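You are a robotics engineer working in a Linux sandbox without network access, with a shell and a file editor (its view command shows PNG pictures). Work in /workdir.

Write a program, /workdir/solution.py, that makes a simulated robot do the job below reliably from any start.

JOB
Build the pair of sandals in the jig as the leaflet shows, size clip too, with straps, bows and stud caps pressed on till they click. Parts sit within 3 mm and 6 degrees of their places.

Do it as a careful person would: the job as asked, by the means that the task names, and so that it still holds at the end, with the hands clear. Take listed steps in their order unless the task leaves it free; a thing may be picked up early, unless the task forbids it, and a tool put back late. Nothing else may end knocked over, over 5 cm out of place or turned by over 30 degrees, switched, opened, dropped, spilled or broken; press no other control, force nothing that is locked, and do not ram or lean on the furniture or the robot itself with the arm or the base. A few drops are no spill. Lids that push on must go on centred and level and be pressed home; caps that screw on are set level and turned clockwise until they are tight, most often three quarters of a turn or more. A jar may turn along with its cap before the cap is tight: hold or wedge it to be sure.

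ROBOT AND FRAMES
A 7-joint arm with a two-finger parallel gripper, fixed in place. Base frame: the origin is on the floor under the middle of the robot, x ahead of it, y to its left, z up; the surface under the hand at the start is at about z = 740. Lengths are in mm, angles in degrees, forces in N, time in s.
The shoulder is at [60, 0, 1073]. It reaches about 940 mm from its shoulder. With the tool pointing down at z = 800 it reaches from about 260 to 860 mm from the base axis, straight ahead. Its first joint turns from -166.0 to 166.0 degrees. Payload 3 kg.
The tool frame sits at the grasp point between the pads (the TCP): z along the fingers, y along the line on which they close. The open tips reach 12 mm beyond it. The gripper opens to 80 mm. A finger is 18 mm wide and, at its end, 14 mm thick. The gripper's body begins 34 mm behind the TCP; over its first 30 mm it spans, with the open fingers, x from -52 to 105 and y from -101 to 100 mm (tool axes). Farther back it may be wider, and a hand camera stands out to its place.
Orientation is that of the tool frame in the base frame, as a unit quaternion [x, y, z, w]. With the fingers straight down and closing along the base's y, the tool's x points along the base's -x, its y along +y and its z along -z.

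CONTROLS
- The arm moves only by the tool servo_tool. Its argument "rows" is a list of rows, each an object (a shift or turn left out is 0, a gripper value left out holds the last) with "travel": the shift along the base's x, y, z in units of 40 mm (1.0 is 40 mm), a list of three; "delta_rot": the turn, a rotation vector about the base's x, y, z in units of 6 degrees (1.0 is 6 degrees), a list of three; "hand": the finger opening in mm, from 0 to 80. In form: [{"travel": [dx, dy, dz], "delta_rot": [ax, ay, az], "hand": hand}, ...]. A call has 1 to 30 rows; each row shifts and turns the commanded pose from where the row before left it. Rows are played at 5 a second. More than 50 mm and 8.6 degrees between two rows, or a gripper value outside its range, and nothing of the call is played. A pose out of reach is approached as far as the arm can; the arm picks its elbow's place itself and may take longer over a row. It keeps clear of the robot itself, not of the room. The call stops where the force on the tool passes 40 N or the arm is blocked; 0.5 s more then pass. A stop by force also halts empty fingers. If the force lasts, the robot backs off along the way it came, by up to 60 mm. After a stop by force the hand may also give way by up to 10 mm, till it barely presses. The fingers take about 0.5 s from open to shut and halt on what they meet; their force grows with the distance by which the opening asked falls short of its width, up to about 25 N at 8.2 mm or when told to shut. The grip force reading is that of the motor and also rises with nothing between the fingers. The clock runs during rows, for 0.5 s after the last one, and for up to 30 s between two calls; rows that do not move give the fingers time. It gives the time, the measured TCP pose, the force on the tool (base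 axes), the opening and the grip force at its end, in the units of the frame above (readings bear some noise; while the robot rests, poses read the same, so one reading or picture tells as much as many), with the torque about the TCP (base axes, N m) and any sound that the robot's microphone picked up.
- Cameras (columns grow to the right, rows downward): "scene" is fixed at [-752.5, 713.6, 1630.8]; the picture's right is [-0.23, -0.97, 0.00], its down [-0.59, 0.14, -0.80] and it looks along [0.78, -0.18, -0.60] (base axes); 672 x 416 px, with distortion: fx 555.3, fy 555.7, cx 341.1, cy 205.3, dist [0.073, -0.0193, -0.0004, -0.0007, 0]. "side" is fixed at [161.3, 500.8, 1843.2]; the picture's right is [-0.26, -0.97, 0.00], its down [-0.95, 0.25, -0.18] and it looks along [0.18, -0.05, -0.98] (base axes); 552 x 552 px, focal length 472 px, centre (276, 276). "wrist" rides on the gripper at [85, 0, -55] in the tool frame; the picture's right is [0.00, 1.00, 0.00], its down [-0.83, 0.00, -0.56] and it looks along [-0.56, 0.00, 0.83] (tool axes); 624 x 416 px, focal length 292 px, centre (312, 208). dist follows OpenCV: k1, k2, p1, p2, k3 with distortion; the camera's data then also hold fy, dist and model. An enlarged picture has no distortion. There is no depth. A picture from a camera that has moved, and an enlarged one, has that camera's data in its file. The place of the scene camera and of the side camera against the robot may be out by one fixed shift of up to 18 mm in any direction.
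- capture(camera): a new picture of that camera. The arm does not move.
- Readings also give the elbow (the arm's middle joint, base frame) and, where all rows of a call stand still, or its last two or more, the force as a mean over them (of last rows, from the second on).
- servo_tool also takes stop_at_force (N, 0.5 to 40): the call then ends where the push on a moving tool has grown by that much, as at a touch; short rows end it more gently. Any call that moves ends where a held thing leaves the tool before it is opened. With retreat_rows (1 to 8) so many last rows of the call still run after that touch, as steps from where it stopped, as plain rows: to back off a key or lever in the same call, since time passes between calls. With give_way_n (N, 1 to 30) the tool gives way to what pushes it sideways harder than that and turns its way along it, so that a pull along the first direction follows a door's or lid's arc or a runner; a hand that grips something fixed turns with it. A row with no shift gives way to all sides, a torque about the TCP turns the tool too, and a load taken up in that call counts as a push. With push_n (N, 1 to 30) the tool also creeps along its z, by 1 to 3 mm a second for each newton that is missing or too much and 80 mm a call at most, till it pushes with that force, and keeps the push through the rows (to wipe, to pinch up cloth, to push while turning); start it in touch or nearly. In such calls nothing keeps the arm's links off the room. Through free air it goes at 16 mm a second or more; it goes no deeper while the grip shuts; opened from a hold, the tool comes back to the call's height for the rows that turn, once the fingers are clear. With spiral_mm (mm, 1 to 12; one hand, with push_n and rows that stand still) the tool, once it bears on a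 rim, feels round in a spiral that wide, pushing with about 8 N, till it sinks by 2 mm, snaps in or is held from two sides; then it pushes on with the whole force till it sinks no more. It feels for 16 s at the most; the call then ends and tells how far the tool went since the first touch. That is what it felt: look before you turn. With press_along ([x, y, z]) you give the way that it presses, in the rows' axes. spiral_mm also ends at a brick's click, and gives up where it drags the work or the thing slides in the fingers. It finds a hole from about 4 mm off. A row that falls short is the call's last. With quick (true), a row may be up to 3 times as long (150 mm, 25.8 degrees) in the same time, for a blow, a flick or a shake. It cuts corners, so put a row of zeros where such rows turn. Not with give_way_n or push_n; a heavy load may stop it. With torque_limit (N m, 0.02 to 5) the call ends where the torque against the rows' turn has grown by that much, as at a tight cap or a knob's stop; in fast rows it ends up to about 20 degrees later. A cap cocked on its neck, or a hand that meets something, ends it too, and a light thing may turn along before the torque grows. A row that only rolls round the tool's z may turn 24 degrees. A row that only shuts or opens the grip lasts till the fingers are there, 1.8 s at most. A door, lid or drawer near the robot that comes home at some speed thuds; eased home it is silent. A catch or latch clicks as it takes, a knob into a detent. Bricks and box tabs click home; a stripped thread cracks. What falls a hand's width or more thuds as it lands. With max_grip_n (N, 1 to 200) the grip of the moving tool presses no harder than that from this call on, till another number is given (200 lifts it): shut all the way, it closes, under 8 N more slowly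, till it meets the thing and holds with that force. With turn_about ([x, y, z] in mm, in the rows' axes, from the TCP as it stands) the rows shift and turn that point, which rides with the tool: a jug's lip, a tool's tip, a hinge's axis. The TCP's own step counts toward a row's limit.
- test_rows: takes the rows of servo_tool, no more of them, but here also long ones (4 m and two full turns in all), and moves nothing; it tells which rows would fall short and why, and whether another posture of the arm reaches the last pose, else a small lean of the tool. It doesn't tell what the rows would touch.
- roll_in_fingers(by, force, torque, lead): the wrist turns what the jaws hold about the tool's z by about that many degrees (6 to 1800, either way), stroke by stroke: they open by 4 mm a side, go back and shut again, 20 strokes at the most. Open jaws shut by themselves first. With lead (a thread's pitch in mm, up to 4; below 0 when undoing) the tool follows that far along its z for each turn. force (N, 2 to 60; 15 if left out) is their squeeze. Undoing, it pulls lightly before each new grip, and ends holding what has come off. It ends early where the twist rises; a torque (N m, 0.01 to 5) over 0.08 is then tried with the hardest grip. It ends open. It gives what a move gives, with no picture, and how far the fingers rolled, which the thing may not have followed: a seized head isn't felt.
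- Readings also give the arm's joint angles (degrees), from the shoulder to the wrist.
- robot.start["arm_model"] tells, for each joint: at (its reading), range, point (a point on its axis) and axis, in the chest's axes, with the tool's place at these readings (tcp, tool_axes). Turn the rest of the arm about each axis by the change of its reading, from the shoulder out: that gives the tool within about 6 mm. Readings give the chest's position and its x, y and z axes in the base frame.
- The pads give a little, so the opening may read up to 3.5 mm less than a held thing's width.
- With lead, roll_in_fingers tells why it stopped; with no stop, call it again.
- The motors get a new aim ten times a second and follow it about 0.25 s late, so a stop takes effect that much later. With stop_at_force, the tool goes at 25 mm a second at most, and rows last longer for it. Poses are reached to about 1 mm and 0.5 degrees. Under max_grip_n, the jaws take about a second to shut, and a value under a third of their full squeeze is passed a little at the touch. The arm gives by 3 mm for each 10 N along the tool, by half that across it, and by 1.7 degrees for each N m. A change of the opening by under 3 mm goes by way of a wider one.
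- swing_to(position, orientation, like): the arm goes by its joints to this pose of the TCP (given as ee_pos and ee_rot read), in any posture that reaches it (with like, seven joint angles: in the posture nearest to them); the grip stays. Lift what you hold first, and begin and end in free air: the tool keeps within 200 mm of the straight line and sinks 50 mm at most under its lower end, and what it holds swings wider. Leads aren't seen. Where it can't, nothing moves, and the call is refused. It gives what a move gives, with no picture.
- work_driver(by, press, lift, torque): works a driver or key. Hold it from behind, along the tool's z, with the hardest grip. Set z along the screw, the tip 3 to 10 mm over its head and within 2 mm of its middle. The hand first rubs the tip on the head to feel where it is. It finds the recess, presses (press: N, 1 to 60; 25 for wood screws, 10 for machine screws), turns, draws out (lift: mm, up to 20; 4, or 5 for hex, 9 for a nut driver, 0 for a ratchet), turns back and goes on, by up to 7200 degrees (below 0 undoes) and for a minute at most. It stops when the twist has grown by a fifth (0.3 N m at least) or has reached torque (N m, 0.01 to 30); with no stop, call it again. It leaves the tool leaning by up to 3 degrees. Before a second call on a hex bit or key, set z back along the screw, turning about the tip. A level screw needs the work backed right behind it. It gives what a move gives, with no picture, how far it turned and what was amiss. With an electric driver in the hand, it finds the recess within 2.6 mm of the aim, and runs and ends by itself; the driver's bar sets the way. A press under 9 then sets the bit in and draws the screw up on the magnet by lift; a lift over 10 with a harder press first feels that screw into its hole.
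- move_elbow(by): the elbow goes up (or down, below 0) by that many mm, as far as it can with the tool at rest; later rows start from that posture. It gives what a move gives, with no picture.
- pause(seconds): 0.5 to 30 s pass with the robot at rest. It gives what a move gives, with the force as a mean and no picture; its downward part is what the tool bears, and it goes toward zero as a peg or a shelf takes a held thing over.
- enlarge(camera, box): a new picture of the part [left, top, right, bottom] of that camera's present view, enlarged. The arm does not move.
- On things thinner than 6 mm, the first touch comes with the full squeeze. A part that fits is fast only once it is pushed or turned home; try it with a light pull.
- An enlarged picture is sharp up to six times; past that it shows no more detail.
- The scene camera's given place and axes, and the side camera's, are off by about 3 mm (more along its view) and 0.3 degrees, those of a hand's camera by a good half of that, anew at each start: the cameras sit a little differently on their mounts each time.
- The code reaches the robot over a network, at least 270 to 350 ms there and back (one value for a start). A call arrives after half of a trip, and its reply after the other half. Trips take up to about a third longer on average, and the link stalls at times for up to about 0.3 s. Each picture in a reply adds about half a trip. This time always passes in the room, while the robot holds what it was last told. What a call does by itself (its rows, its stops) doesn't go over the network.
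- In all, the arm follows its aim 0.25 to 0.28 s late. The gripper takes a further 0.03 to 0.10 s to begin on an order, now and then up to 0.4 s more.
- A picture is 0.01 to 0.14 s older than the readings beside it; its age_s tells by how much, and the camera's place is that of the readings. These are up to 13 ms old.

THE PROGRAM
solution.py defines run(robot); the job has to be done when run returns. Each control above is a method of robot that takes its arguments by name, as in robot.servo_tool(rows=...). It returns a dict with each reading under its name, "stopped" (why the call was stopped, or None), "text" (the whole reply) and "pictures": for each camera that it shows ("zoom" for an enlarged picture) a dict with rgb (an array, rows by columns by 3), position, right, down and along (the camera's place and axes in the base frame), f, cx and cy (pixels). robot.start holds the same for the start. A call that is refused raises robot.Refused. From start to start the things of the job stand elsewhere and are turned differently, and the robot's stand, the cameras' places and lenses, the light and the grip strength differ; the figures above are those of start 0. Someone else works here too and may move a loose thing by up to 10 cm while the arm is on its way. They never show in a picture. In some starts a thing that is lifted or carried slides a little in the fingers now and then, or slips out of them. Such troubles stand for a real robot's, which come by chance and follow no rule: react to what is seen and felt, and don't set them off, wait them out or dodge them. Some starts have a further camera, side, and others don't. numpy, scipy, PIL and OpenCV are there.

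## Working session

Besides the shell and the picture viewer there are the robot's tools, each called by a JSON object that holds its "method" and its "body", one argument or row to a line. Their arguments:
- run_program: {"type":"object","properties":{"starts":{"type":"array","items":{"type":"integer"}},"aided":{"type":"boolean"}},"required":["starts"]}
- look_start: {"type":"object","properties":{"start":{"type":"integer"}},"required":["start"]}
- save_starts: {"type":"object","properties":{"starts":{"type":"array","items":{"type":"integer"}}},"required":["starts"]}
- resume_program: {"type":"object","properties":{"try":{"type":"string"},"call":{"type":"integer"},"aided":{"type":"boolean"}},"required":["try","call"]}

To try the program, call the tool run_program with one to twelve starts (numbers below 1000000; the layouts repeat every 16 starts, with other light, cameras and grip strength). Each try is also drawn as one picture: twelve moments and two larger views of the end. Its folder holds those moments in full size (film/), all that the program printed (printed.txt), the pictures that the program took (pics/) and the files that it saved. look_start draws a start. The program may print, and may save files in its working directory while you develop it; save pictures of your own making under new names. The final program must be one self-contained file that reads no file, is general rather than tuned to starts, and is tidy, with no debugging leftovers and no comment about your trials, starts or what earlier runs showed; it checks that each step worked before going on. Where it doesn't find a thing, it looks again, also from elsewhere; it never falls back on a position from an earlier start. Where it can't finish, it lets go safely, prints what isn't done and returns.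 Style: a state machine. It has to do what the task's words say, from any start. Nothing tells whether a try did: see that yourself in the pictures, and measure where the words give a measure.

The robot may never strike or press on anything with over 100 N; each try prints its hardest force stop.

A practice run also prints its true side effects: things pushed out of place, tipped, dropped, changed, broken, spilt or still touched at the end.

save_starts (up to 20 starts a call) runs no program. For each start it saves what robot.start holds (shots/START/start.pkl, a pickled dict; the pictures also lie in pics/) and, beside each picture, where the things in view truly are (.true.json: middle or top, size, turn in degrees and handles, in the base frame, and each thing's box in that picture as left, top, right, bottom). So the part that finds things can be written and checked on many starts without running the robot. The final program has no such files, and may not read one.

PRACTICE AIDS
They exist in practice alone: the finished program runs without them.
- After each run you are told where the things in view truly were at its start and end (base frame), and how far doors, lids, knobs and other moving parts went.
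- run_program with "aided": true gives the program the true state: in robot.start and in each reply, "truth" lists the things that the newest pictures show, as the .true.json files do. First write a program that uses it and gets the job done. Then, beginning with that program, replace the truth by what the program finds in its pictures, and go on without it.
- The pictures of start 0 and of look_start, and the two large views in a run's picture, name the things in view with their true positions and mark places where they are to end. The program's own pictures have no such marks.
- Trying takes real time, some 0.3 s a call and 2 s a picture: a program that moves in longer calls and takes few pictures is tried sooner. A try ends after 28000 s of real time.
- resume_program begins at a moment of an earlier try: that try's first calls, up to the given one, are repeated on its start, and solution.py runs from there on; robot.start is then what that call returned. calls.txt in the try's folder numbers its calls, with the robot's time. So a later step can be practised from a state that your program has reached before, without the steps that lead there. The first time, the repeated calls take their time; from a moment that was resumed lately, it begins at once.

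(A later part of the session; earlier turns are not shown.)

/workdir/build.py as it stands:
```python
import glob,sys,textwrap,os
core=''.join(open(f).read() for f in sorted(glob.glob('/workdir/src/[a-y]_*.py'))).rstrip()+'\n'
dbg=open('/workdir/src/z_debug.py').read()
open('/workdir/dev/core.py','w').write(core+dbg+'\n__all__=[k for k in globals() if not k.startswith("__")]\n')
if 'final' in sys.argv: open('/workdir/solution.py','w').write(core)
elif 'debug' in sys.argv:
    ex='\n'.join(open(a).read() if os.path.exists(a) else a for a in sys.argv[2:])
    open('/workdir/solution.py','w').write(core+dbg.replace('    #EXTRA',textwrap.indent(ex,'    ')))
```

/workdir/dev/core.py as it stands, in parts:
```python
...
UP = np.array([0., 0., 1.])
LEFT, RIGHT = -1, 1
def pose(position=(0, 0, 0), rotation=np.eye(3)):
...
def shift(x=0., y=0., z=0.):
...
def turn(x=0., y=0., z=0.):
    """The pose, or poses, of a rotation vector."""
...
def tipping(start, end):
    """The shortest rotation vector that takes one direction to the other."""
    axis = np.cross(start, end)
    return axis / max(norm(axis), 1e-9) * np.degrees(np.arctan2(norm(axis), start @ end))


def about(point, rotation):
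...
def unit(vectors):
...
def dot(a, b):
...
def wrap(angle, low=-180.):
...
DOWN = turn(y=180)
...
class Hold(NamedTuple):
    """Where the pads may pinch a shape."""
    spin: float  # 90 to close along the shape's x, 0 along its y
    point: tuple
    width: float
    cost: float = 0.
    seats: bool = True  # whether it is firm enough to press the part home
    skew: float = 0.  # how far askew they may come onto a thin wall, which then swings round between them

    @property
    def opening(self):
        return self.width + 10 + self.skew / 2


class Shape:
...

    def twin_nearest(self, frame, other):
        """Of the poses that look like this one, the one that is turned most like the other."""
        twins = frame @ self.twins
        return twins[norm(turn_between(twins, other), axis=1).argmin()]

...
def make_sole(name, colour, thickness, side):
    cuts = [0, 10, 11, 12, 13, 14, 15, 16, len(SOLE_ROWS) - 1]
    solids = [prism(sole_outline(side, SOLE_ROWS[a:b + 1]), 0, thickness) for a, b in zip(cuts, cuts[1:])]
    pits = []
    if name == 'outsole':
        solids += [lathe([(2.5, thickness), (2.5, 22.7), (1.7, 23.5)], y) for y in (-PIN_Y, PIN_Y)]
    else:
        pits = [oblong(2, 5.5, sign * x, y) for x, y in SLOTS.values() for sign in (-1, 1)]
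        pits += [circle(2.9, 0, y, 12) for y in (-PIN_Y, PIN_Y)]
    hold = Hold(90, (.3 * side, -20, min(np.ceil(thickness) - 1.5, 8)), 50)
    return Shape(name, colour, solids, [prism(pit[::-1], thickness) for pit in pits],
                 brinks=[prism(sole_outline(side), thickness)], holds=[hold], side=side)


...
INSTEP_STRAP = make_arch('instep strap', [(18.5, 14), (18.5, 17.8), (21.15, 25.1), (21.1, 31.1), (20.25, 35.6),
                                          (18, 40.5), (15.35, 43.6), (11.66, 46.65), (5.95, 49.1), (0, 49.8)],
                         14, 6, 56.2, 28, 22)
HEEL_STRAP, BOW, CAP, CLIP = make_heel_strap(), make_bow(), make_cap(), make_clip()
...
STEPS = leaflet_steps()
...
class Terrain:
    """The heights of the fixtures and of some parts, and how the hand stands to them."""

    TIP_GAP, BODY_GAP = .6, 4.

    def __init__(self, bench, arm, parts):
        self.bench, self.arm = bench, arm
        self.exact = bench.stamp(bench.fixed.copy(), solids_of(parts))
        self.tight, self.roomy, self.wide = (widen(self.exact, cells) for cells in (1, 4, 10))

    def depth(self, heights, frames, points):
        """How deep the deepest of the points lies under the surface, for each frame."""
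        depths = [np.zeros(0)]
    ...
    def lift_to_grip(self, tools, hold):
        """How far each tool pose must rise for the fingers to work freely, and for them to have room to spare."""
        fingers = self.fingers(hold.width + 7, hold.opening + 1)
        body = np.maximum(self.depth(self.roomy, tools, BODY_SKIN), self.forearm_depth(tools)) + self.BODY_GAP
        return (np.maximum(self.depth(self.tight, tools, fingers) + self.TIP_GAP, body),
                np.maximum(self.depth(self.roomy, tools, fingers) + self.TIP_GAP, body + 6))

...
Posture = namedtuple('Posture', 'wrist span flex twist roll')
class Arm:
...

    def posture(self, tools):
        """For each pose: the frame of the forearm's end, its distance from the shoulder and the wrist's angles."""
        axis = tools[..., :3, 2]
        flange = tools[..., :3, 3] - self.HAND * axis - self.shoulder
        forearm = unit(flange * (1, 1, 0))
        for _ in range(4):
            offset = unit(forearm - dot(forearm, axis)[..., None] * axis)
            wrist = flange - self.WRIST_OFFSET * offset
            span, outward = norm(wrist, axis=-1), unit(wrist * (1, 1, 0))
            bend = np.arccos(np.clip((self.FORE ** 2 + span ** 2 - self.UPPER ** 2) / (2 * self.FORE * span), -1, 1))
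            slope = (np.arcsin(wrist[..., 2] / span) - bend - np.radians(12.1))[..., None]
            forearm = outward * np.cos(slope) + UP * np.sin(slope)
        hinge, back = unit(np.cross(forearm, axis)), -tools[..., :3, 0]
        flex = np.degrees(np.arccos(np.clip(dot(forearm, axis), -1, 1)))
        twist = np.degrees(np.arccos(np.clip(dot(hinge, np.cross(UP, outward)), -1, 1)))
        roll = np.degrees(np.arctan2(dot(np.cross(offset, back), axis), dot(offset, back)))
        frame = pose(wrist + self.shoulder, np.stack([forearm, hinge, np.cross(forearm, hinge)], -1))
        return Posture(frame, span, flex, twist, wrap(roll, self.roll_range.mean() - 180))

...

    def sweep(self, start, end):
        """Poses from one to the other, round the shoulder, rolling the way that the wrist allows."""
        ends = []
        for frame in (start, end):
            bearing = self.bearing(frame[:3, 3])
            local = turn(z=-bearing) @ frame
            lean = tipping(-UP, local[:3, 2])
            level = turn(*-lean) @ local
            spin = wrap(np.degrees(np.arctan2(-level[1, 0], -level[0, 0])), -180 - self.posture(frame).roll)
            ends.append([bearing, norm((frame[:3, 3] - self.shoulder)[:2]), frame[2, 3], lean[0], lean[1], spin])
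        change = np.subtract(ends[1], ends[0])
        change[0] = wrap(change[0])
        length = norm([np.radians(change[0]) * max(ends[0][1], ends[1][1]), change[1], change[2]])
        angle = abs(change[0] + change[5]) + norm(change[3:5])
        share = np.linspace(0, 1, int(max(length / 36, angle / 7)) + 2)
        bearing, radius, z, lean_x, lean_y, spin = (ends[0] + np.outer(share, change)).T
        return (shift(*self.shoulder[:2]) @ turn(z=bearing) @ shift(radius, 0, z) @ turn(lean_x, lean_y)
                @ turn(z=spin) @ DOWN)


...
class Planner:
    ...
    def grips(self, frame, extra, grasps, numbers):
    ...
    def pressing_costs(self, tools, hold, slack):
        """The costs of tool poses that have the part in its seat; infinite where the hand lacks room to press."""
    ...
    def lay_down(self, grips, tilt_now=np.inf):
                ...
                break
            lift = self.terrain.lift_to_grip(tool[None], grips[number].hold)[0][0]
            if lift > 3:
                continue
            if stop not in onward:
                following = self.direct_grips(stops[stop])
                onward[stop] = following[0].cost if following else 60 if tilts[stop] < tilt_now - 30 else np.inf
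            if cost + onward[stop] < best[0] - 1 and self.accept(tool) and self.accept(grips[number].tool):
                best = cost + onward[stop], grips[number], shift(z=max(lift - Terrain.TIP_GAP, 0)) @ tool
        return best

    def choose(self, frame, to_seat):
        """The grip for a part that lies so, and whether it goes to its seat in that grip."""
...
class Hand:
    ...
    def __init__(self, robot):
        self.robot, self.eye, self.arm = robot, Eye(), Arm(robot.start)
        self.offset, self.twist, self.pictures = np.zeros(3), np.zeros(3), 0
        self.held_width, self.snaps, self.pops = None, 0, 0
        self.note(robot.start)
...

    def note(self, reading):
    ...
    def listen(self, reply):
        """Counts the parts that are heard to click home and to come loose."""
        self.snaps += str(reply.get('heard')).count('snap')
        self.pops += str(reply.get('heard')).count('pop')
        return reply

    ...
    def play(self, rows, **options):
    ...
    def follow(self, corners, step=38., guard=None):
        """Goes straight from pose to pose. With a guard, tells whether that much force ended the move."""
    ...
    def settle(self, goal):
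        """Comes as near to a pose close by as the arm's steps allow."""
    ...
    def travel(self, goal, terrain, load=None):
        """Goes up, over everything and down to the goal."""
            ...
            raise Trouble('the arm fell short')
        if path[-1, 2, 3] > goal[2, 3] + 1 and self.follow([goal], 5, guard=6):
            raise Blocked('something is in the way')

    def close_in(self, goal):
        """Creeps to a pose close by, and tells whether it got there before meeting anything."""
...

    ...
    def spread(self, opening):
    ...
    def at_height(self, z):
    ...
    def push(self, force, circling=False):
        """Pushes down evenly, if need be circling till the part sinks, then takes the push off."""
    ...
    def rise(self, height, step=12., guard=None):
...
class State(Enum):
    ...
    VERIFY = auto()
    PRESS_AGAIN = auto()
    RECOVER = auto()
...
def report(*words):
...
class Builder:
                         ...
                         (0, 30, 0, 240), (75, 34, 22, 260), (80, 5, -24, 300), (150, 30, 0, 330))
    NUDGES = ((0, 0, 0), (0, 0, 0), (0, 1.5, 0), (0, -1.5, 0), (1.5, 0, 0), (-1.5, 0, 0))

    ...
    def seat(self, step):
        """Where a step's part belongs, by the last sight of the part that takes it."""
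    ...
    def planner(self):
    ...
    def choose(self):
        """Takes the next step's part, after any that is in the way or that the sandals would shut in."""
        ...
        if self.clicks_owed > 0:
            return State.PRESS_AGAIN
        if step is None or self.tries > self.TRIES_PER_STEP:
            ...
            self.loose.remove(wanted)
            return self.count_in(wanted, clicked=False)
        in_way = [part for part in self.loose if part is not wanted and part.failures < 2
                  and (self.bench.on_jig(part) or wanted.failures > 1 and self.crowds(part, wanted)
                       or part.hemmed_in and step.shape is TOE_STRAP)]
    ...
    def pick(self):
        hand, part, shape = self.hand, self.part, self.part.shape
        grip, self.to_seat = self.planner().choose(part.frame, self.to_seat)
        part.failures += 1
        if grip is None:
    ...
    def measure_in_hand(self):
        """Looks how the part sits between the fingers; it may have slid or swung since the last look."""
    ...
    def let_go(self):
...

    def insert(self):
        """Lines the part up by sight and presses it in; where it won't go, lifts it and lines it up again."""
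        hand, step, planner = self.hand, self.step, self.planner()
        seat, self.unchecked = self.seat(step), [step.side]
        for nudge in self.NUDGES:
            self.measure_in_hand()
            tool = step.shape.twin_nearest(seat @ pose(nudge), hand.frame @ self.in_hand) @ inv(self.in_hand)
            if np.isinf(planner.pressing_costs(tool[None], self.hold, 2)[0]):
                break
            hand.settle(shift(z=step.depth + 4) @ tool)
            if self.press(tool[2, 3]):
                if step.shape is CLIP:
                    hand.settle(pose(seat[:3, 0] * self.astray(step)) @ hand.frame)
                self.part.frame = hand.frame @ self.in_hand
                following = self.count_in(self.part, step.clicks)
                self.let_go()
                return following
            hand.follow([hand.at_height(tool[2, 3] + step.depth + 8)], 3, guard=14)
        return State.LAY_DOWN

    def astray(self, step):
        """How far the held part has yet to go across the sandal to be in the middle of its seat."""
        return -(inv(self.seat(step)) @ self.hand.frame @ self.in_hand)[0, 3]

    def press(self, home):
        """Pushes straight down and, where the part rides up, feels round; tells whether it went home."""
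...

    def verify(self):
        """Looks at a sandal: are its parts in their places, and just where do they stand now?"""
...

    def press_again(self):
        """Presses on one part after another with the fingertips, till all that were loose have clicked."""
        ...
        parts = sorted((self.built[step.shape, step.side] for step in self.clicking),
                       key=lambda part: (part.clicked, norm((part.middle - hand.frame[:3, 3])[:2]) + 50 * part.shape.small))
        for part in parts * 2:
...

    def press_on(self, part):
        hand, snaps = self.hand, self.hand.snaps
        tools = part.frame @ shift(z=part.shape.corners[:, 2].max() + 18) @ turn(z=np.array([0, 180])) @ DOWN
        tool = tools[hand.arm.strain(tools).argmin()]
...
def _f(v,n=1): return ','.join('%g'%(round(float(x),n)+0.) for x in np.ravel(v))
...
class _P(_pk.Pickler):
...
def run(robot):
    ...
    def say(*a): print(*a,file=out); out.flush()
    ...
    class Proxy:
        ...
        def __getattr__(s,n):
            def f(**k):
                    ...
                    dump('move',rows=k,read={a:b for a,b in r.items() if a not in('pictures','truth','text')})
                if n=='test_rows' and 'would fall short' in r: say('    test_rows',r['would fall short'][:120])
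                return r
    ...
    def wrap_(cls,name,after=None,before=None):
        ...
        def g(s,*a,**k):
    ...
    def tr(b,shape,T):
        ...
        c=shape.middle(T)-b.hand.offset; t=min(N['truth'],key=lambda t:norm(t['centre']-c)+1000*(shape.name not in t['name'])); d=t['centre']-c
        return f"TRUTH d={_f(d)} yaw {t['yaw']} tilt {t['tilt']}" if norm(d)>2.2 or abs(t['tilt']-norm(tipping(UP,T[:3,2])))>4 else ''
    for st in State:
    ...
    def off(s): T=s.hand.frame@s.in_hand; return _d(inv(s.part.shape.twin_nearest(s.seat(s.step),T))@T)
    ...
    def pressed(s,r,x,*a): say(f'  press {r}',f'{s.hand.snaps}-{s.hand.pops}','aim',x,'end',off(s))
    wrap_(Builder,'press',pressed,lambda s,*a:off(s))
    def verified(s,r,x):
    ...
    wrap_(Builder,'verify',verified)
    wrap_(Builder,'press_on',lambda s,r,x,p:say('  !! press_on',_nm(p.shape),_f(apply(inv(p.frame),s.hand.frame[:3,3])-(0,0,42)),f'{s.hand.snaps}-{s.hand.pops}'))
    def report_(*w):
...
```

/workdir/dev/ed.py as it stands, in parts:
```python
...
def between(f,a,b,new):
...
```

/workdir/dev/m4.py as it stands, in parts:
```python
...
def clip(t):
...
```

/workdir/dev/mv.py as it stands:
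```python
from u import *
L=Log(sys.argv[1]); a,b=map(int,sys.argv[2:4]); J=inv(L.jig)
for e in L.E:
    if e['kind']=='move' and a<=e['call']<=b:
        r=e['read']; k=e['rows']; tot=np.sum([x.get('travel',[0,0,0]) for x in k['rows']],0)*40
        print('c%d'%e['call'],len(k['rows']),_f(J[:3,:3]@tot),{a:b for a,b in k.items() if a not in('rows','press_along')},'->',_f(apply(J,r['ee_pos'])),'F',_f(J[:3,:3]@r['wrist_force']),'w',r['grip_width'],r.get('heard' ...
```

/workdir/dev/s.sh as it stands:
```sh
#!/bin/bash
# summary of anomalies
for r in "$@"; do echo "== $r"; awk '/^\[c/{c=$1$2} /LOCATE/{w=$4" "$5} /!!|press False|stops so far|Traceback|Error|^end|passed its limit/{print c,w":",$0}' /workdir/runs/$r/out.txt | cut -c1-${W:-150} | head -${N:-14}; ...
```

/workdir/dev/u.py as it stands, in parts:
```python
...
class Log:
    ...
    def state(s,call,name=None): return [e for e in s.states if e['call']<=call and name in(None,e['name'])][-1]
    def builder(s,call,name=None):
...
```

View /workdir/pics/a.png

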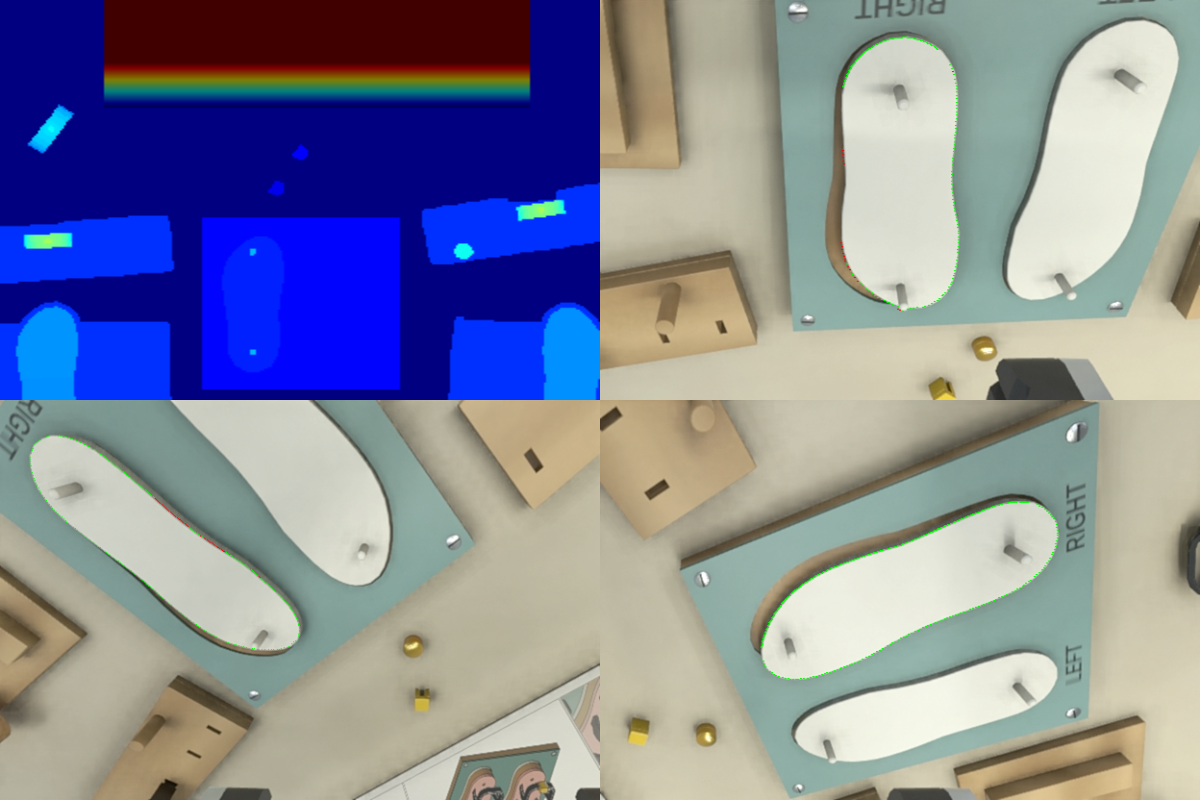

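```bash
cd /workdir && cat > /tmp/e5.py <<'E'
import sys; sys.path.insert(0,'dev'); from ed import *
sub('e',"turn(z=np.array([0, 180])) @ DOWN","turn(z=np.array([-90, 90])) @ DOWN")
sub('e',"norm((part.middle - hand.frame[:3, 3])[:2]) + 50 * part.shape.small))","norm((part.middle - hand.popped_at)[:2]) + 45 * part.shape.small))")
sub('d',"self.held_width, self.snaps, self.pops = None, 0, 0","self.held_width, self.snaps, self.pops, self.popped_at = None, 0, 0, np.zeros(3)")
between('d','''        self.snaps += str(reply''','''        return reply''','''        sounds = str(reply.get('heard'))
        self.snaps += sounds.count('snap')
        self.pops += sounds.count('pop')
        if 'pop' in sounds:
            self.popped_at = self.frame[:3, 3]
''')
between('c','''    def posture(self, tools):''','''    def sweep(''','''    def polar(self, tools):
        """Bearing, radius, height, lean about two level axes, and the spin within the wrist's range."""
        place = tools[..., :3, 3]
        bearing = self.bearing(place)
        local = turn(z=-bearing) @ tools
        lean_x, lean_y, _ = np.moveaxis(tipping(-UP, local[..., :3, 2]), -1, 0)
        level = turn(-lean_x, -lean_y) @ local
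        spin = wrap(np.degrees(np.arctan2(-level[..., 1, 0], -level[..., 0, 0])), -180 - self.roll_range.mean())
        return np.array([bearing, norm((place - self.shoulder)[..., :2], axis=-1), place[..., 2], lean_x, lean_y, spin])

    def posture(self, tools):
        """For each pose: the frame of the forearm's end, its distance from the shoulder and the wrist's angles."""
        axis, back = tools[..., :3, 2], -tools[..., :3, 0]
        flange = tools[..., :3, 3] - self.HAND * axis - self.shoulder
        forearm = outward = unit(flange * (1, 1, 0))
        for _ in range(4):
            hinge = unit(np.cross(forearm, axis))
            hinge = hinge * np.sign(dot(hinge, np.cross(UP, outward)))[..., None]
            offset = np.cross(axis, hinge)
            wrist = flange - self.WRIST_OFFSET * offset
            span, outward = norm(wrist, axis=-1), unit(wrist * (1, 1, 0))
            bend = np.arccos(np.clip((self.FORE ** 2 + span ** 2 - self.UPPER ** 2) / (2 * self.FORE * span), -1, 1))
            slope = (np.arcsin(wrist[..., 2] / span) - bend - np.radians(12.1))[..., None]
            forearm = outward * np.cos(slope) + UP * np.sin(slope)
        flex = np.degrees(np.arctan2(dot(forearm, offset), dot(forearm, axis)))
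        twist = np.degrees(np.arccos(np.clip(dot(hinge, np.cross(UP, outward)), -1, 1)))
        roll = np.degrees(np.arctan2(dot(np.cross(offset, back), axis), dot(offset, back)))
        frame = pose(wrist + self.shoulder, np.stack([forearm, hinge, np.cross(forearm, hinge)], -1))
        return Posture(frame, span, flex, twist, roll)

    def strain(self, tools):
        """A cost for each pose; infinite where it is out of reach."""
        wrist, span, flex, twist, roll = self.posture(tools)
        spin, middle = self.polar(tools)[5], self.roll_range.mean()
        roll = wrap(roll, -spin - 180)
        spare = np.ptp(self.roll_range) / 2 - np.maximum(abs(roll - middle), abs(spin + middle))
        possible = ((span < 716) & (norm(wrist[..., :2, 3] - self.shoulder[:2], axis=-1) > 180)
                    & (norm(tools[..., :2, 3], axis=-1) > 280) & (flex > 8) & (flex < 165) & (twist < 80) & (spare > 12))
        cost = ((np.maximum(span - 680, 0) / 14) ** 2 + (twist / 60) ** 2 + (np.maximum(25 - flex, 0) / 8) ** 2
                + (np.maximum(40 - spare, 0) / 14) ** 2 + abs(roll) / 120)
        return np.where(possible, cost, np.inf)

''')
between('c','''        ends = []
        for frame in (start, end):''','''        change[0] = wrap''','''        ends = self.polar(start), self.polar(end)
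        change = ends[1] - ends[0]
''')
sub('a','''    return axis / max(norm(axis), 1e-9) * np.degrees(np.arctan2(norm(axis), start @ end))
''','''    return unit(axis) * np.degrees(np.arctan2(norm(axis, axis=-1), dot(start, end)))[..., None]
''')
sub('a','''
    @property
    def opening(self):''','''    gap: float = 1.3  # how far the fingertips stay off what is under them

    @property
    def opening(self):''')
sub('a','''    hold = Hold(90, (.3 * side, -20, min(np.ceil(thickness) - 1.5, 8)), 50)
''','''    holds = [Hold(90, (x * side, y, min(np.ceil(thickness) - 1.5, 8)), width, cost, seats, gap=.6)
             for x, y, width, cost, seats in ((.3, -20, 50, 0, True), (0, -40, 50.2, 6, True), (-.2, 24, 59, 6, False))]
''')
sub('a',"holds=[hold], side=side)","holds=holds, side=side)")
sub('c',"    TIP_GAP, BODY_GAP = .6, 4.\n","    BODY_GAP = 4.\n")
sub('c',"self.depth(self.tight, tools, fingers) + self.TIP_GAP","self.depth(self.tight, tools, fingers) + hold.gap")
sub('c',"self.depth(self.roomy, tools, fingers) + self.TIP_GAP","self.depth(self.roomy, tools, fingers) + hold.gap")
sub('c',"max(lift - Terrain.TIP_GAP, 0)","max(lift - grips[number].hold.gap, 0)")
sub('e','''        grip, self.to_seat = self.planner().choose(part.frame, self.to_seat)
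''','''        grip, self.to_seat = self.planner().choose(shape.levelled(part.frame), self.to_seat)
''')
sub('a','''    def twin_nearest(self''','''    def levelled(self, frame):
        """The pose of a sole without a slight list to one side, which the fingers need not follow."""
        listing = tipping(frame[:3, 0], unit(frame[:3, 0] * (1, 1, 0)))
        return about(frame[:3, 3], turn(*listing)) @ frame if self.side and norm(listing) < 9 else frame

    def twin_nearest(self''')
sub('d','''        if path[-1, 2, 3] > goal[2, 3] + 1 and''','''        self.raise_elbow()
        if path[-1, 2, 3] > goal[2, 3] + 1 and''')
sub('d','''    def close_in(self, goal):''','''    def raise_elbow(self):
        """Brings the elbow back up if it has wandered to one side."""
        sideways = unit(np.cross(UP, self.arm.posture(self.frame).wrist[:3, 3] - self.arm.shoulder))
        if abs(sideways @ (self.reading['elbow'] - self.arm.shoulder)) > 90:
            self.note(self.listen(self.robot.move_elbow(by=100)))

    def close_in(self, goal):''')
sub('z',"                if n=='test_rows' and","""                if n=='move_elbow': say('    elbow',N['call'],_f(N['q'],0),'->',_f(r['joint angles'],0),_f(r['elbow'],0),r['stopped'])
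                if 'joint angles' in r: N['q']=r['joint angles']+r['elbow']
                if n=='test_rows' and""")
sub('z',"r['would fall short'][:120])","r['would fall short'].split('(',1)[-1][:90])")
E
python3 /tmp/e5.py && python3 build.py && cd dev && python3 jq.py 020_start27 600 660 25 | grep PICK; python3 t_sv.py 020_start2{4,5,6,7,8,9} 020_start31; python3 t_plan.py; python3 - <<'E'
from u import *
L=Log('020_start29'); b=L.builder(165,'PICK'); p=b.part
P=b.planner(); print(P.choose(p.shape.levelled(p.frame),True)[0][:2])
for r in (24,25,26,28,31,39):
    L=Log('020_start%d'%r); d=[];dq=[]
    for e in L.E:
        if e['kind']=='move' and e['call']<700:
            x=e['read']; F=pose(x['ee_pos'],Rotation.from_quat(x['ee_rot']).as_matrix()); P=L.arm.posture(F)
            d.append(unit(np.cross(UP,P.wrist[:3,3]-L.arm.shoulder))@(x['elbow']-L.arm.shoulder)); dq.append(wrap(x['joint angles'][6]-P.roll))
    print(r,np.percentile(np.abs(d),[50,90,100]),np.percentile(np.abs(dq),[50,90,100]))
E
```

```text
605 PICK q 3,13,26,154,-29,12,-113 bearing 35 roll -132 flex 10 twist 2 span 319 lean 4 elbow 200,45,1366
606 PICK q -1,13,28,156,-39,9,-146 bearing 36 roll -171 flex 6 twist 5 span 298 lean 5 elbow 204,35,1366
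649 PICK q 54,14,-26,152,21,13,111 bearing 23 roll 131 flex 12 twist 7 span 332 lean 3 elbow 176,98,1361
650 PICK q 97,30,-62,151,72,27,119 bearing 22 roll 165 flex 7 twist 6 span 306 lean 5 elbow 108,198,1327
020_start25 10s 17 extra stud(53,-175,4) LRLRRL
020_start24 11s 17 extra stud(75,155,4) LRRLRL
020_start27 11s 17 extra stud(126,-207,5) LRLRLR
020_start26 12s 17 extra stud(22,136,5) LRLRLR
020_start28 9s 17 extra stud(-223,-199,5) LRRLLR
020_start29 10s 17 extra stud(-86,-205,4) LRRLRL
020_start31 9s 17 extra stud(324,-194,6) RLLRRL
011_start0 missing
012_start1 toe (267,175) c11 w16 l25 | heel(102,107) c16 w48 l10 | bow(-27,-150) c14 w12 l5 | size(-22,134) c4 w12 l15 VIA
014_start10 bow(38,-143) c13 w12 l0 | bow(85,144) c14 w12 l5
014_start13 heel(-72,-106) c13 w3 l3 VIA | size(-2,172) c12 w11 l20
014_start14 bow(-179,-178) c12 w12 l0 | bow(128,104) c12 w34 l0 VIA | stud(-124,15) c11 w14 l20 | size(66,112) c8 w12 l0 VIA
014_start15 heel(-268,143) c19 w48 l4 | heel(141,37) c9 w3 l11 VIA | bow(-30,-167) c13 w12 l5
014_start4 heel(-291,151) c21 w3 l34 VIA
014_start2 toe (256,160) c21 w54 l30 | missing | size(-17,188) c24 w16 l20 VIA
014_start6 toe (342,156) c18 w16 l35 | heel(-105,144) c15 w3 l14 VIA | bow(260,167) c24 w34 l30 VIA
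014_start5 toe (309,215) c16 w54 l35 | heel(-392,179) c21 w3 l26 VIA | heel(92,148) c11 w48 l9
017_start16 missing
014_start7 heel(387,175) c1 w48 l16 VIA | bow(-87,-182) c14 w12 l10 | size(-13,150) c3 w12 l5 VIA
017_start17 toe (267,175) c11 w16 l25 | heel(102,106) c18 w48 l10 | bow(-28,-150) c14 w12 l5 | size(-22,134) c4 w12 l15 VIA
017_start18 toe (257,162) c13 w54 l35 VIA | missing | size(-16,188) c24 w16 l20 VIA
017_start20 heel(-291,151) c22 w3 l24 VIA
017_start19 heel(141,149) c9 w3 l14 VIA | heel(-213,85) c30 w48 l1 | size(188,-185) c8 w12 l5 VIA
017_start21 toe (309,215) c15 w54 l35 | heel(91,149) c11 w48 l9 | heel(-392,178) c22 w3 l26 VIA
017_start23 heel(388,175) c1 w48 l21 VIA | bow(-89,-181) c14 w12 l10 | size(-12,150) c3 w12 l5 VIA
017_start30 bow(-178,-179) c11 w12 l0 | bow(128,105) c12 w34 l0 VIA | stud(-123,14) c12 w14 l15 | size(66,114) c8 w12 l0 VIA
020_start24 heel(-113,162) c17 w3 l16 VIA | bow(-240,-195) c13 w12 l5
020_start25 heel(245,211) c1 w48 l1 VIA | heel(-421,66) c12 w3 l14 VIA | bow(-22,-159) c14 w12 l10
020_start26 bow(39,-143) c13 w12 l0 | bow(85,145) c14 w12 l5
020_start27 heel(312,135) c10 w3 l11 VIA | bow(74,-155) c13 w12 l5
020_start28 heel(73,137) c14 w48 l19 | size(62,-167) c3 w12 l10 VIA
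020_start29 heel(-72,-106) c13 w3 l3 VIA | size(0,172) c14 w11 l25
020_start31 heel(-268,141) c19 w48 l4 | heel(142,37) c9 w3 l11 VIA | bow(-29,-168) c13 w12 l5
(np.float64(5.603495760167316), Hold(spin=90, point=(0.3, -20, np.float64(5.5)), width=50, cost=0, seats=True, skew=0.0, gap=0.6))
24 [ 21.52  48.22 118.54] [ 5.01 12.94 32.54]
25 [ 18.59  45.75 116.44] [  4.78  12.48 122.24]
26 [ 37.74  78.64 124.96] [ 8.95 20.22 44.12]
28 [29.94 48.37 89.62] [ 6.18 12.12 52.29]
31 [ 29.36  72.39 133.65] [ 6.66 15.49 23.64]
39 [ 35.75 123.73 235.7 ] [  7.03  29.43 131.31]
```

```bash
cd /workdir/dev && python3 - <<'E'
from u import *
L=Log('020_start27')
F=[pose(e['read']['ee_pos'],Rotation.from_quat(e['read']['ee_rot']).as_matrix()) for e in L.E if e['kind']=='move' and e['call']==606][0]
for dz in (60,30,0,-30,-60,-70):
    P=L.arm.posture(shift(z=dz)@F); print(dz,F[2,3]+dz,_f(P[1:]),L.arm.strain(shift(z=dz)@F))
b=L.builder(601,'PICK'); g=b.planner().choose(b.part.frame,True)[0]; print(_f(L.arm.polar(g.tool)),_f(L.arm.posture(g.tool)[1:]),_f(L.arm.polar(F)))
for r in (25,39):
    L=Log('020_start%d'%r)
    for e in L.E:
        if e['kind']=='move':
            x=e['read']; F=pose(x['ee_pos'],Rotation.from_quat(x['ee_rot']).as_matrix()); P=L.arm.posture(F)
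            if abs(wrap(x['joint angles'][6]-P.roll))>55: print(r,e['call'],L.state(e['call']-1)['name'],_f(x['joint angles'],0),_f(P[1:],0),_f(L.arm.polar(F),0))
E
python3 mv.py 020_start27 604 611 | cut -c1-100
```

```text
60 869.5 290.9,17,1.7,-173.3 2.610726601389622
30 839.5 293,11.2,2.5,-172.6 4.573206428591902
0 809.5 298.2,5.7,5,-170.7 inf
-30 779.5 335.1,1.9,55.7,-129.9 inf
-60 749.5 317.6,-4.1,10.2,177.6 inf
-70 739.5 321.1,-5.5,6.7,-179.7 inf
36,397,755.3,0.9,9.9,-5.1 359.9,20.8,2.5,2.7 35.9,397.2,809.5,-0.5,-5.2,174.8
25 594 PICK 75,22,-9,152,69,5,93 297,-3,4,149 54,377,758,3,-4,211
25 670 PICK 80,23,-13,151,76,7,92 349,-3,76,-146 54,376,755,2,-5,207
25 671 PICK 80,23,-13,151,76,7,92 349,-3,75,-146 54,376,755,2,-5,207
39 530 PICK 3,30,52,161,29,-12,89 337,-20,76,-177 60,378,772,15,-13,-130
39 531 PICK 2,30,52,161,29,-12,89 339,-19,78,-176 60,378,774,15,-13,-129
39 533 PICK 5,33,49,160,29,-14,88 334,-20,69,175 60,378,759,15,-13,-129
39 534 PICK 5,34,49,160,29,-14,88 337,-21,70,176 60,378,755,16,-12,-130
39 535 PICK 5,34,49,160,29,-14,88 337,-21,70,176 60,378,755,16,-12,-130
39 536 PICK 2,30,52,161,29,-12,89 344,-20,80,-174 60,378,771,16,-12,-130
39 567 PICK -34,42,54,146,-88,31,-114 383,-1,83,115 35,404,758,0,-5,175
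39 568 PICK -34,42,53,145,-90,30,-113 324,-2,15,174 35,405,754,0,-5,175
39 569 PICK -34,42,53,145,-90,30,-112 324,-2,14,175 35,405,754,0,-5,175
39 570 PICK -36,40,56,147,-86,30,-115 324,0,28,164 35,405,770,0,-5,175
c604 2 0,0,0 {} -> 171.7,-88.1,98.2 F -0.4,0.4,1 w 23.8   M -0.01,0.01,-0.01 t 1013.0
c605 30 -37.4,-98.3,-23.8 {} -> 133.7,-186.9,74.6 F 0.4,-0.4,-0.2 w 23.8   M 0.03,0.01,0.01 t 1019.8
c606 7 -6.4,-19.1,-5 {} -> 127.3,-205.5,69.9 F -0.4,-0.7,0.1 w 23.8   M 0.01,-0.02,0.01 t 1022.1
c607 9 0,-1.5,-37 {'stop_at_force': 6} -> 127.8,-207.9,32.6 F -0.1,0.1,-0.4 w 23.8   M -0.01,0.01,0 
c608 2 0,1.4,0 {} -> 127.1,-207.1,32.6 F 0.5,0.1,-0.6 w 23.8   M -0.01,0.01,0.03 t 1025.9
c609 2 0.7,0.7,0 {} -> 128.3,-206,32.4 F -0.1,0.6,0.3 w 23.8   M -0.01,-0.02,0.03 t 1027.3
c610 2 -0.7,-0.7,1 {} -> 127.4,-206.2,33.7 F 0.9,0.4,0.3 w 23.8   M 0.01,-0.03,0 t 1028.6
```

```bash
cd /workdir && python3 build.py debug "RESUME=('020_start31',610)"
```

```text
(no output)
```

{"method": "resume_program", "body": {
  "try": "020_start31",
  "call": 610,
  "aided": true
}}

```text
start 31: the program ran to its end; ended at 1305 s after 113 calls; force stops 0; side effects: none; picture: runs/021_start31/film.png
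truly, at the start (base frame, mm): rubber outsole middle [524.0, 241.0, 772.0], turned -41.0 degrees; cork midsole middle [219.0, 544.0, 766.0], turned -36.0 degrees; pink footbed middle [660.0, 123.0, 762.0], turned -41.0 degrees; rubber outsole middle [291.0, 491.0, 772.0], turned -36.0 degrees; cork midsole middle [592.0, 182.0, 766.0], turned -41.0 degrees; pink footbed middle [146.0, 597.0, 762.0], turned -36.0 degrees; size clip middle [354.0, 270.0, 747.0], turned -143.0 degrees; heel strap middle [384.0, 721.0, 748.0], turned 78.0 degrees; instep strap middle [345.0, 648.0, 774.0], turned -44.0 degrees; toe strap middle [304.0, 788.0, 762.0], turned -127.0 degrees; pink bow middle [335.0, 333.0, 745.0], turned -127.0 degrees; gold stud cap middle [130.0, 462.0, 746.0], turned 32.0 degrees; heel strap middle [600.0, 358.0, 756.0], turned 139.0 degrees; instep strap middle [721.0, 331.0, 774.0], turned -27.0 degrees; toe strap middle [605.0, 500.0, 762.0], turned 161.0 degrees; pink bow middle [387.0, 242.0, 745.0], turned -140.0 degrees
truly, at the end (base frame, mm): rubber outsole middle [439.0, 465.0, 764.0], turned -45.0 degrees; cork midsole middle [439.0, 466.0, 765.0], turned -45.0 degrees; pink footbed middle [439.0, 466.0, 773.0], turned -45.0 degrees; rubber outsole middle [506.0, 397.0, 764.0], turned -45.0 degrees; cork midsole middle [506.0, 397.0, 765.0], turned -45.0 degrees; pink footbed middle [506.0, 397.0, 773.0], turned -45.0 degrees; size clip middle [384.0, 412.0, 810.0], turned -46.0 degrees; heel strap middle [467.0, 358.0, 788.0], turned -45.0 degrees; instep strap middle [437.0, 464.0, 790.0], turned -45.0 degrees; toe strap middle [531.0, 422.0, 784.0], turned -44.0 degrees; pink bow middle [464.0, 490.0, 808.0], turned -46.0 degrees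; gold stud cap middle [437.0, 464.0, 821.0], turned -11.0 degrees; heel strap middle [399.0, 427.0, 788.0], turned -46.0 degrees; instep strap middle [505.0, 395.0, 790.0], turned -45.0 degrees; toe strap middle [464.0, 490.0, 784.0], turned 135.0 degrees; pink bow middle [531.0, 422.0, 808.0], turned -45.0 degrees
Both sandals are built.
```

```bash
cd /workdir; cut -c1-170 runs/021_start31/out.txt | grep -v "\] \(PICK\|CARRY\|INSERT\)$" | head -50
```

```text
[c610 v1] PRESS_AGAIN
  !! press_on heel 0.8,-0.2,49.9 9-1
  !! press_on heel 1.3,-0.2,50.2 9-1
  !! press_on inst 0.8,0.7,49.1 10-1
[c630 v1] VERIFY
  seen footL 0.76 -0.9,-0.2,-0.2/0.1,0,-0.2 | stud 0.82 -0.2,-0.3,0.2/0.2,-0.3,0.5
[c635 v3] VERIFY
  seen footR 0.75 -0.7,-1.3,-0.2/0,0.1,-0.2 | bow 0.78 -0.1,-0.1,0.2/0.9,0.3,0.3
[c639 v5] LOCATE right stud cap | stud cap try 0 29s
  -> stud 323.6,-194.1,0.5/49.3,0,0.1  stud:0.94 size:0.43 TRUTH d=-128.7,398.7,74.6 yaw -11.0 tilt 0
  grip cost 6 spin 90 pad -1,9 lean 5 strain 0  1s
  v9 in hand 0.85/0.86 moved 0,-0.3,-0.1/0,0,0 w 13.0 TRUTH d=-128.7,397.4,58.4 yaw -11.0 tilt 0
  v10 in hand 0.77/0.81 moved 0,0,-0.1/0,-0.1,0 w 13.0 TRUTH d=-69.2,68.3,-16.4 yaw -11.0 tilt 0
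    c664 {'heard': 'snap, pop'} F 0.1,-0.4,0.3 w 13.0
  press True 11-2 aim -0.1,-0.2,8.1/0.1,0.1,-0.1 end -0.1,-0.3,0.7/0,0.1,-0.1
[c666 v11] VERIFY
  seen footR 0.79 -0.5,-1.2,0/0.1,-0.1,0 | stud 0.85 0.2,-0.2,0.3/-0.9,-0.2,-0.9
[c671 v13] PRESS_AGAIN
  !! press_on inst 0.6,-0.5,48.4 12-2
[c677 v13] VERIFY
  seen footL 0.76 -0.9,-0.3,0.1/0,0,-0.2 | stud 0.81 -0.2,-0.1,0.2/-0.5,-0.3,0.1
[c682 v15] VERIFY
  seen footR 0.78 -0.8,-1.2,-0.1/0,0.1,-0.1 | stud 0.84 0.1,-0.5,0.4/0.1,-0.2,-0.2
[c686 v17] LOCATE left size clip | size clip try 0 70s
  -> size 29.1,-198.9,0.2/81.1,-0.2,-0.2  stud:0.54 size:1.00 
  grip cost 5 spin 0 pad 0,7 lean 10 strain 0  1s
  press True 12-2 aim -0.7,0.1,14.5/0,-0.1,-0.1 end -0.2,-0.6,0.4/0,-0.1,-0.1
[c713 v23] VERIFY
  seen footL 0.72 -1.1,-0.3,-0.1/-0.1,-0.1,-0.3 | size 0.81 0.6,-0.3,0.3/0.5,-0.8,0
[c718 v25] VERIFY
  seen footR 0.74 -0.8,-1.2,-0.2/0.1,0,-0.1 | stud 0.84 0,-0.5,0.4/-0.2,-0.3,-0.5
[c722 v27] PARK
!! Both sandals are built.
end 103s calls 723
```

```bash
cd /workdir && cat > dev/x3.py <<'E'
RESUME=('020_start31',610)
def EXPERIMENT(b,robot):
    hand=b.hand; strap,cap=b.built[INSTEP_STRAP,LEFT],b.built[CAP,LEFT]
    b.press_on(strap)
    for step,guard in ((1,2.4),(.5,2.4),(.25,2.4),(.5,1.5)):
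        o=[]
        for k in range(7):
            tools = cap.frame @ shift(z=11.3+12.3+2.2+.15*k) @ turn(z=np.array([-90, 90])) @ DOWN
            tool = tools[hand.arm.strain(tools).argmin()]
            hand.spread(0); hand.follow([shift(z=2)@tool],5); hand.follow([tool],1,guard=2); p=hand.pops; t=hand.reading['clock']; z=hand.frame[2,3]
            st=hand.play([{'travel':[0,0,-step/40]}]*int(6/step),stop_at_force=guard)
            o.append(f"{hand.frame[2,3]-z:.1f}/{hand.reading['clock']-t:.1f}s{'' if st else ' nostop'} {hand.reading.get('heard') or ''}")
            hand.rise(6)
            if b.clicks_owed>0: b.press_on(strap)
        say(step,guard,' | '.join(o))
E
python3 build.py debug dev/x3.py
```

```text
(no output)
```

{"method": "resume_program", "body": {
  "try": "020_start31",
  "call": 610
}}

```text
start 31: the program ran to its end; ended at 1307 s after 120 calls; force stops 0; side effects: none; picture: runs/022_start31/film.png
truly, at the start (base frame, mm): rubber outsole middle [524.0, 241.0, 772.0], turned -41.0 degrees; cork midsole middle [219.0, 544.0, 766.0], turned -36.0 degrees; pink footbed middle [660.0, 123.0, 762.0], turned -41.0 degrees; rubber outsole middle [291.0, 491.0, 772.0], turned -36.0 degrees; cork midsole middle [592.0, 182.0, 766.0], turned -41.0 degrees; pink footbed middle [146.0, 597.0, 762.0], turned -36.0 degrees; size clip middle [354.0, 270.0, 747.0], turned -143.0 degrees; heel strap middle [384.0, 721.0, 748.0], turned 78.0 degrees; instep strap middle [345.0, 648.0, 774.0], turned -44.0 degrees; toe strap middle [304.0, 788.0, 762.0], turned -127.0 degrees; pink bow middle [335.0, 333.0, 745.0], turned -127.0 degrees; gold stud cap middle [130.0, 462.0, 746.0], turned 32.0 degrees; heel strap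 middle [600.0, 358.0, 756.0], turned 139.0 degrees; instep strap middle [721.0, 331.0, 774.0], turned -27.0 degrees; toe strap middle [605.0, 500.0, 762.0], turned 161.0 degrees; pink bow middle [387.0, 242.0, 745.0], turned -140.0 degrees
truly, at the end (base frame, mm): rubber outsole middle [439.0, 465.0, 764.0], turned -45.0 degrees; cork midsole middle [439.0, 466.0, 765.0], turned -45.0 degrees; pink footbed middle [439.0, 466.0, 773.0], turned -45.0 degrees; rubber outsole middle [506.0, 397.0, 764.0], turned -45.0 degrees; cork midsole middle [506.0, 397.0, 765.0], turned -45.0 degrees; pink footbed middle [506.0, 397.0, 773.0], turned -45.0 degrees; size clip middle [354.0, 270.0, 747.0], turned -143.0 degrees; heel strap middle [467.0, 358.0, 788.0], turned -45.0 degrees; instep strap middle [437.0, 464.0, 790.0], turned -45.0 degrees; toe strap middle [531.0, 422.0, 784.0], turned -44.0 degrees; pink bow middle [464.0, 490.0, 808.0], turned -46.0 degrees; gold stud cap middle [437.0, 464.0, 821.0], turned -11.0 degrees; heel strap middle [399.0, 427.0, 788.0], turned -46.0 degrees; instep strap middle [505.0, 395.0, 790.0], turned -45.0 degrees; toe strap middle [464.0, 490.0, 784.0], turned 135.0 degrees; pink bow middle [531.0, 422.0, 808.0], turned -45.0 degrees
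```

```bash
cd /workdir; cut -c1-220 runs/022_start31/out.txt | grep -v "heard\|press_on" | head -50
```

```text
1 2.4 -3.2/1.9s  | -2.0/1.8s  | -2.0/1.7s  | -2.6/1.9s  | -3.6/1.9s  | -3.3/1.9s  | -3.3/2.3s 
0.5 2.4 -1.9/2.0s  | -1.9/2.0s  | -2.0/2.0s  | -2.0/2.0s  | -2.7/2.6s  | -2.7/2.1s  | -3.1/2.3s 
0.25 2.4 -2.3/3.5s  | -3.5/4.6s  | -1.5/3.0s  | -2.4/3.9s  | -3.1/4.0s  | -3.0/4.9s  | -3.7/5.5s 
0.5 1.5 -1.8/2.3s  | -2.3/2.3s  | -1.8/1.9s  | -3.5/2.7s  | -1.8/1.9s  | -2.4/2.3s  | -3.0/2.4s 
end 89s calls 730
```

```bash
cd /workdir && cat > /tmp/e6.py <<'E'
import sys; sys.path.insert(0,'dev'); from ed import *
sub('e',"    PRESS_AGAIN = auto()","    PRESS_HOME = auto()")
sub('e',"State.PRESS_AGAIN","State.PRESS_HOME")
sub('e',"NUDGES = ((0, 0, 0), (0, 0, 0), (0, 1.5, 0), (0, -1.5, 0), (1.5, 0, 0), (-1.5, 0, 0))","NUDGES = ((0, 0), (0, 0), (0, 1.3), (0, -1.3), (1.3, 0), (-1.3, 0), (0, 0))")
between('e','''    def insert(self):''','''    def astray''','''    def insert(self):
        """Lines the part up by sight and puts it in; where it won't go, lifts it and lines it up again."""
        hand, step, planner, snaps = self.hand, self.step, self.planner(), self.hand.snaps
        seat, self.unchecked = self.seat(step), [step.side]
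        for attempt, nudge in enumerate(self.NUDGES, 1):
            self.measure_in_hand()
            tool = step.shape.twin_nearest(seat @ shift(*nudge), hand.frame @ self.in_hand) @ inv(self.in_hand)
            if np.isinf(planner.pressing_costs(tool[None], self.hold, 2.5)[0]):
                break
            hand.settle(shift(z=step.depth + 4) @ tool)
            home = tool[2, 3]
            if self.set_on(home, attempt == len(self.NUDGES)) if step.shape.small else self.press_in(home):
                if step.shape is CLIP:
                    hand.settle(pose(seat[:3, 0] * self.astray(step)) @ hand.frame)
                self.part.frame = hand.frame @ self.in_hand
                self.count_in(self.part, hand.snaps > snaps)
                self.let_go()
                return State.VERIFY
            hand.follow([hand.at_height(home + step.depth + 8)], 3, guard=14)
        return State.LAY_DOWN

''')
between('e','''    def press(self, home):''','''    def verify(self):''','''    def press_in(self, home):
        """Pushes a sole or strap down and, where it rides up, feels round; tells whether it went home."""
        hand, step, snaps = self.hand, self.step, self.hand.snaps
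        touch, force = (3, 8) if step.clicks else (6, 10)

        def is_home():
            return hand.snaps > snaps if step.clicks else hand.frame[2, 3] < home + .45 * min(step.depth, 4)

        hand.follow([hand.at_height(home - 4)], 1, guard=touch)
        if not is_home() and hand.frame[2, 3] > home + 1.3:
            hand.push(force - 2, circling=True)
        if not is_home() and hand.frame[2, 3] < home + .7 * step.depth:
            hand.push(force)
        return is_home()

    def set_on(self, home, circling):
        """Lowers a small part over its stud or band and tells whether it went on.

        It is not pressed while it is held, for the hand would then wrench the strap under it.
        """
        hand = self.hand

        def is_on():
            return hand.frame[2, 3] < home + 2.5

        for guard in (2.4, 4):
            if not is_on():
                hand.follow([hand.at_height(home + 1.2)], 1, guard=guard)
        if circling and not is_on():
            hand.push(4, circling=True)
        return is_on()

    def count_in(self, part, clicked):
        """Takes the present step for done, till a look at the sandal says otherwise."""
        step = self.step
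        self.built[step.shape, step.side], part.clicked = part, clicked
        self.unchecked = [step.side, -step.side] if step is STEPS[-1] else [step.side]

''')
sub('e','''            return self.count_in(wanted, clicked=False)
''','''            self.count_in(wanted, clicked=False)
            return State.VERIFY
''')
between('e','''    def press_again(self):''','''    def press_on(''','''    def press_home(self):
        """Presses on one part after another with the fingertips, till all that were loose have clicked."""
        def unlikeliness(key):
            part = self.built[key]
            return part.clicked, norm((part.middle - self.hand.popped_at)[:2]) + 45 * part.shape.small

        keys = sorted(((step.shape, step.side) for step in self.clicking), key=unlikeliness)
        unclicked = [key for key in keys if not self.built[key].clicked]
        for shape, side in 2 * (unclicked if len(unclicked) >= self.clicks_owed else keys):
            if self.clicks_owed > 0:
                self.unchecked = list({side, *self.unchecked})
                self.press_on(self.built[shape, side])
        for key in unclicked:
            if self.clicks_owed > 0 and not self.built[key].clicked:
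                report(f'The {key[0].name} does not click.')
                self.built[key].failures = 2
                self.loose.append(self.built.pop(key))
        self.unheard += max(self.clicks_owed, 0)
        return State.VERIFY

''')
sub('z',"wrap_(Builder,'press',pressed,lambda s,*a:off(s))","wrap_(Builder,'press_in',pressed,lambda s,*a:off(s)); wrap_(Builder,'set_on',pressed,lambda s,*a:off(s))")
sub('z',"say('  !! press_on'","say('  press_on'")
sub('z',"if norm(d)>2.2 or abs(t['tilt']-norm(tipping(UP,T[:3,2])))>4 else ''","if (norm(d)>2.2 or abs(t['tilt']-norm(tipping(UP,T[:3,2])))>4) and not(shape is CAP and norm(d)>40) else ''")
E
python3 /tmp/e6.py && sed -i 's/stops so far|/stops so far|pop|thud|leant|/' dev/s.sh && python3 build.py debug && python3 build.py && python3 build.py debug; grep -c spiral runs/020_start*/out.txt; for r in 24 25 26 27 28 31 39; do awk '/LOCATE/{w=$5} /spiral/{printf w" "}' runs/020_start$r/out.txt; echo; done
```

```text
runs/020_start24/out.txt:4
runs/020_start25/out.txt:2
runs/020_start26/out.txt:2
runs/020_start27/out.txt:3
runs/020_start28/out.txt:10
runs/020_start29/out.txt:1
runs/020_start31/out.txt:5
runs/020_start39/out.txt:1
midsole footbed footbed instep 
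footbed stud 
instep heel 
midsole toe instep 
midsole midsole footbed toe instep instep heel bow bow stud 
outsole toe instep heel stud 
heel 
```

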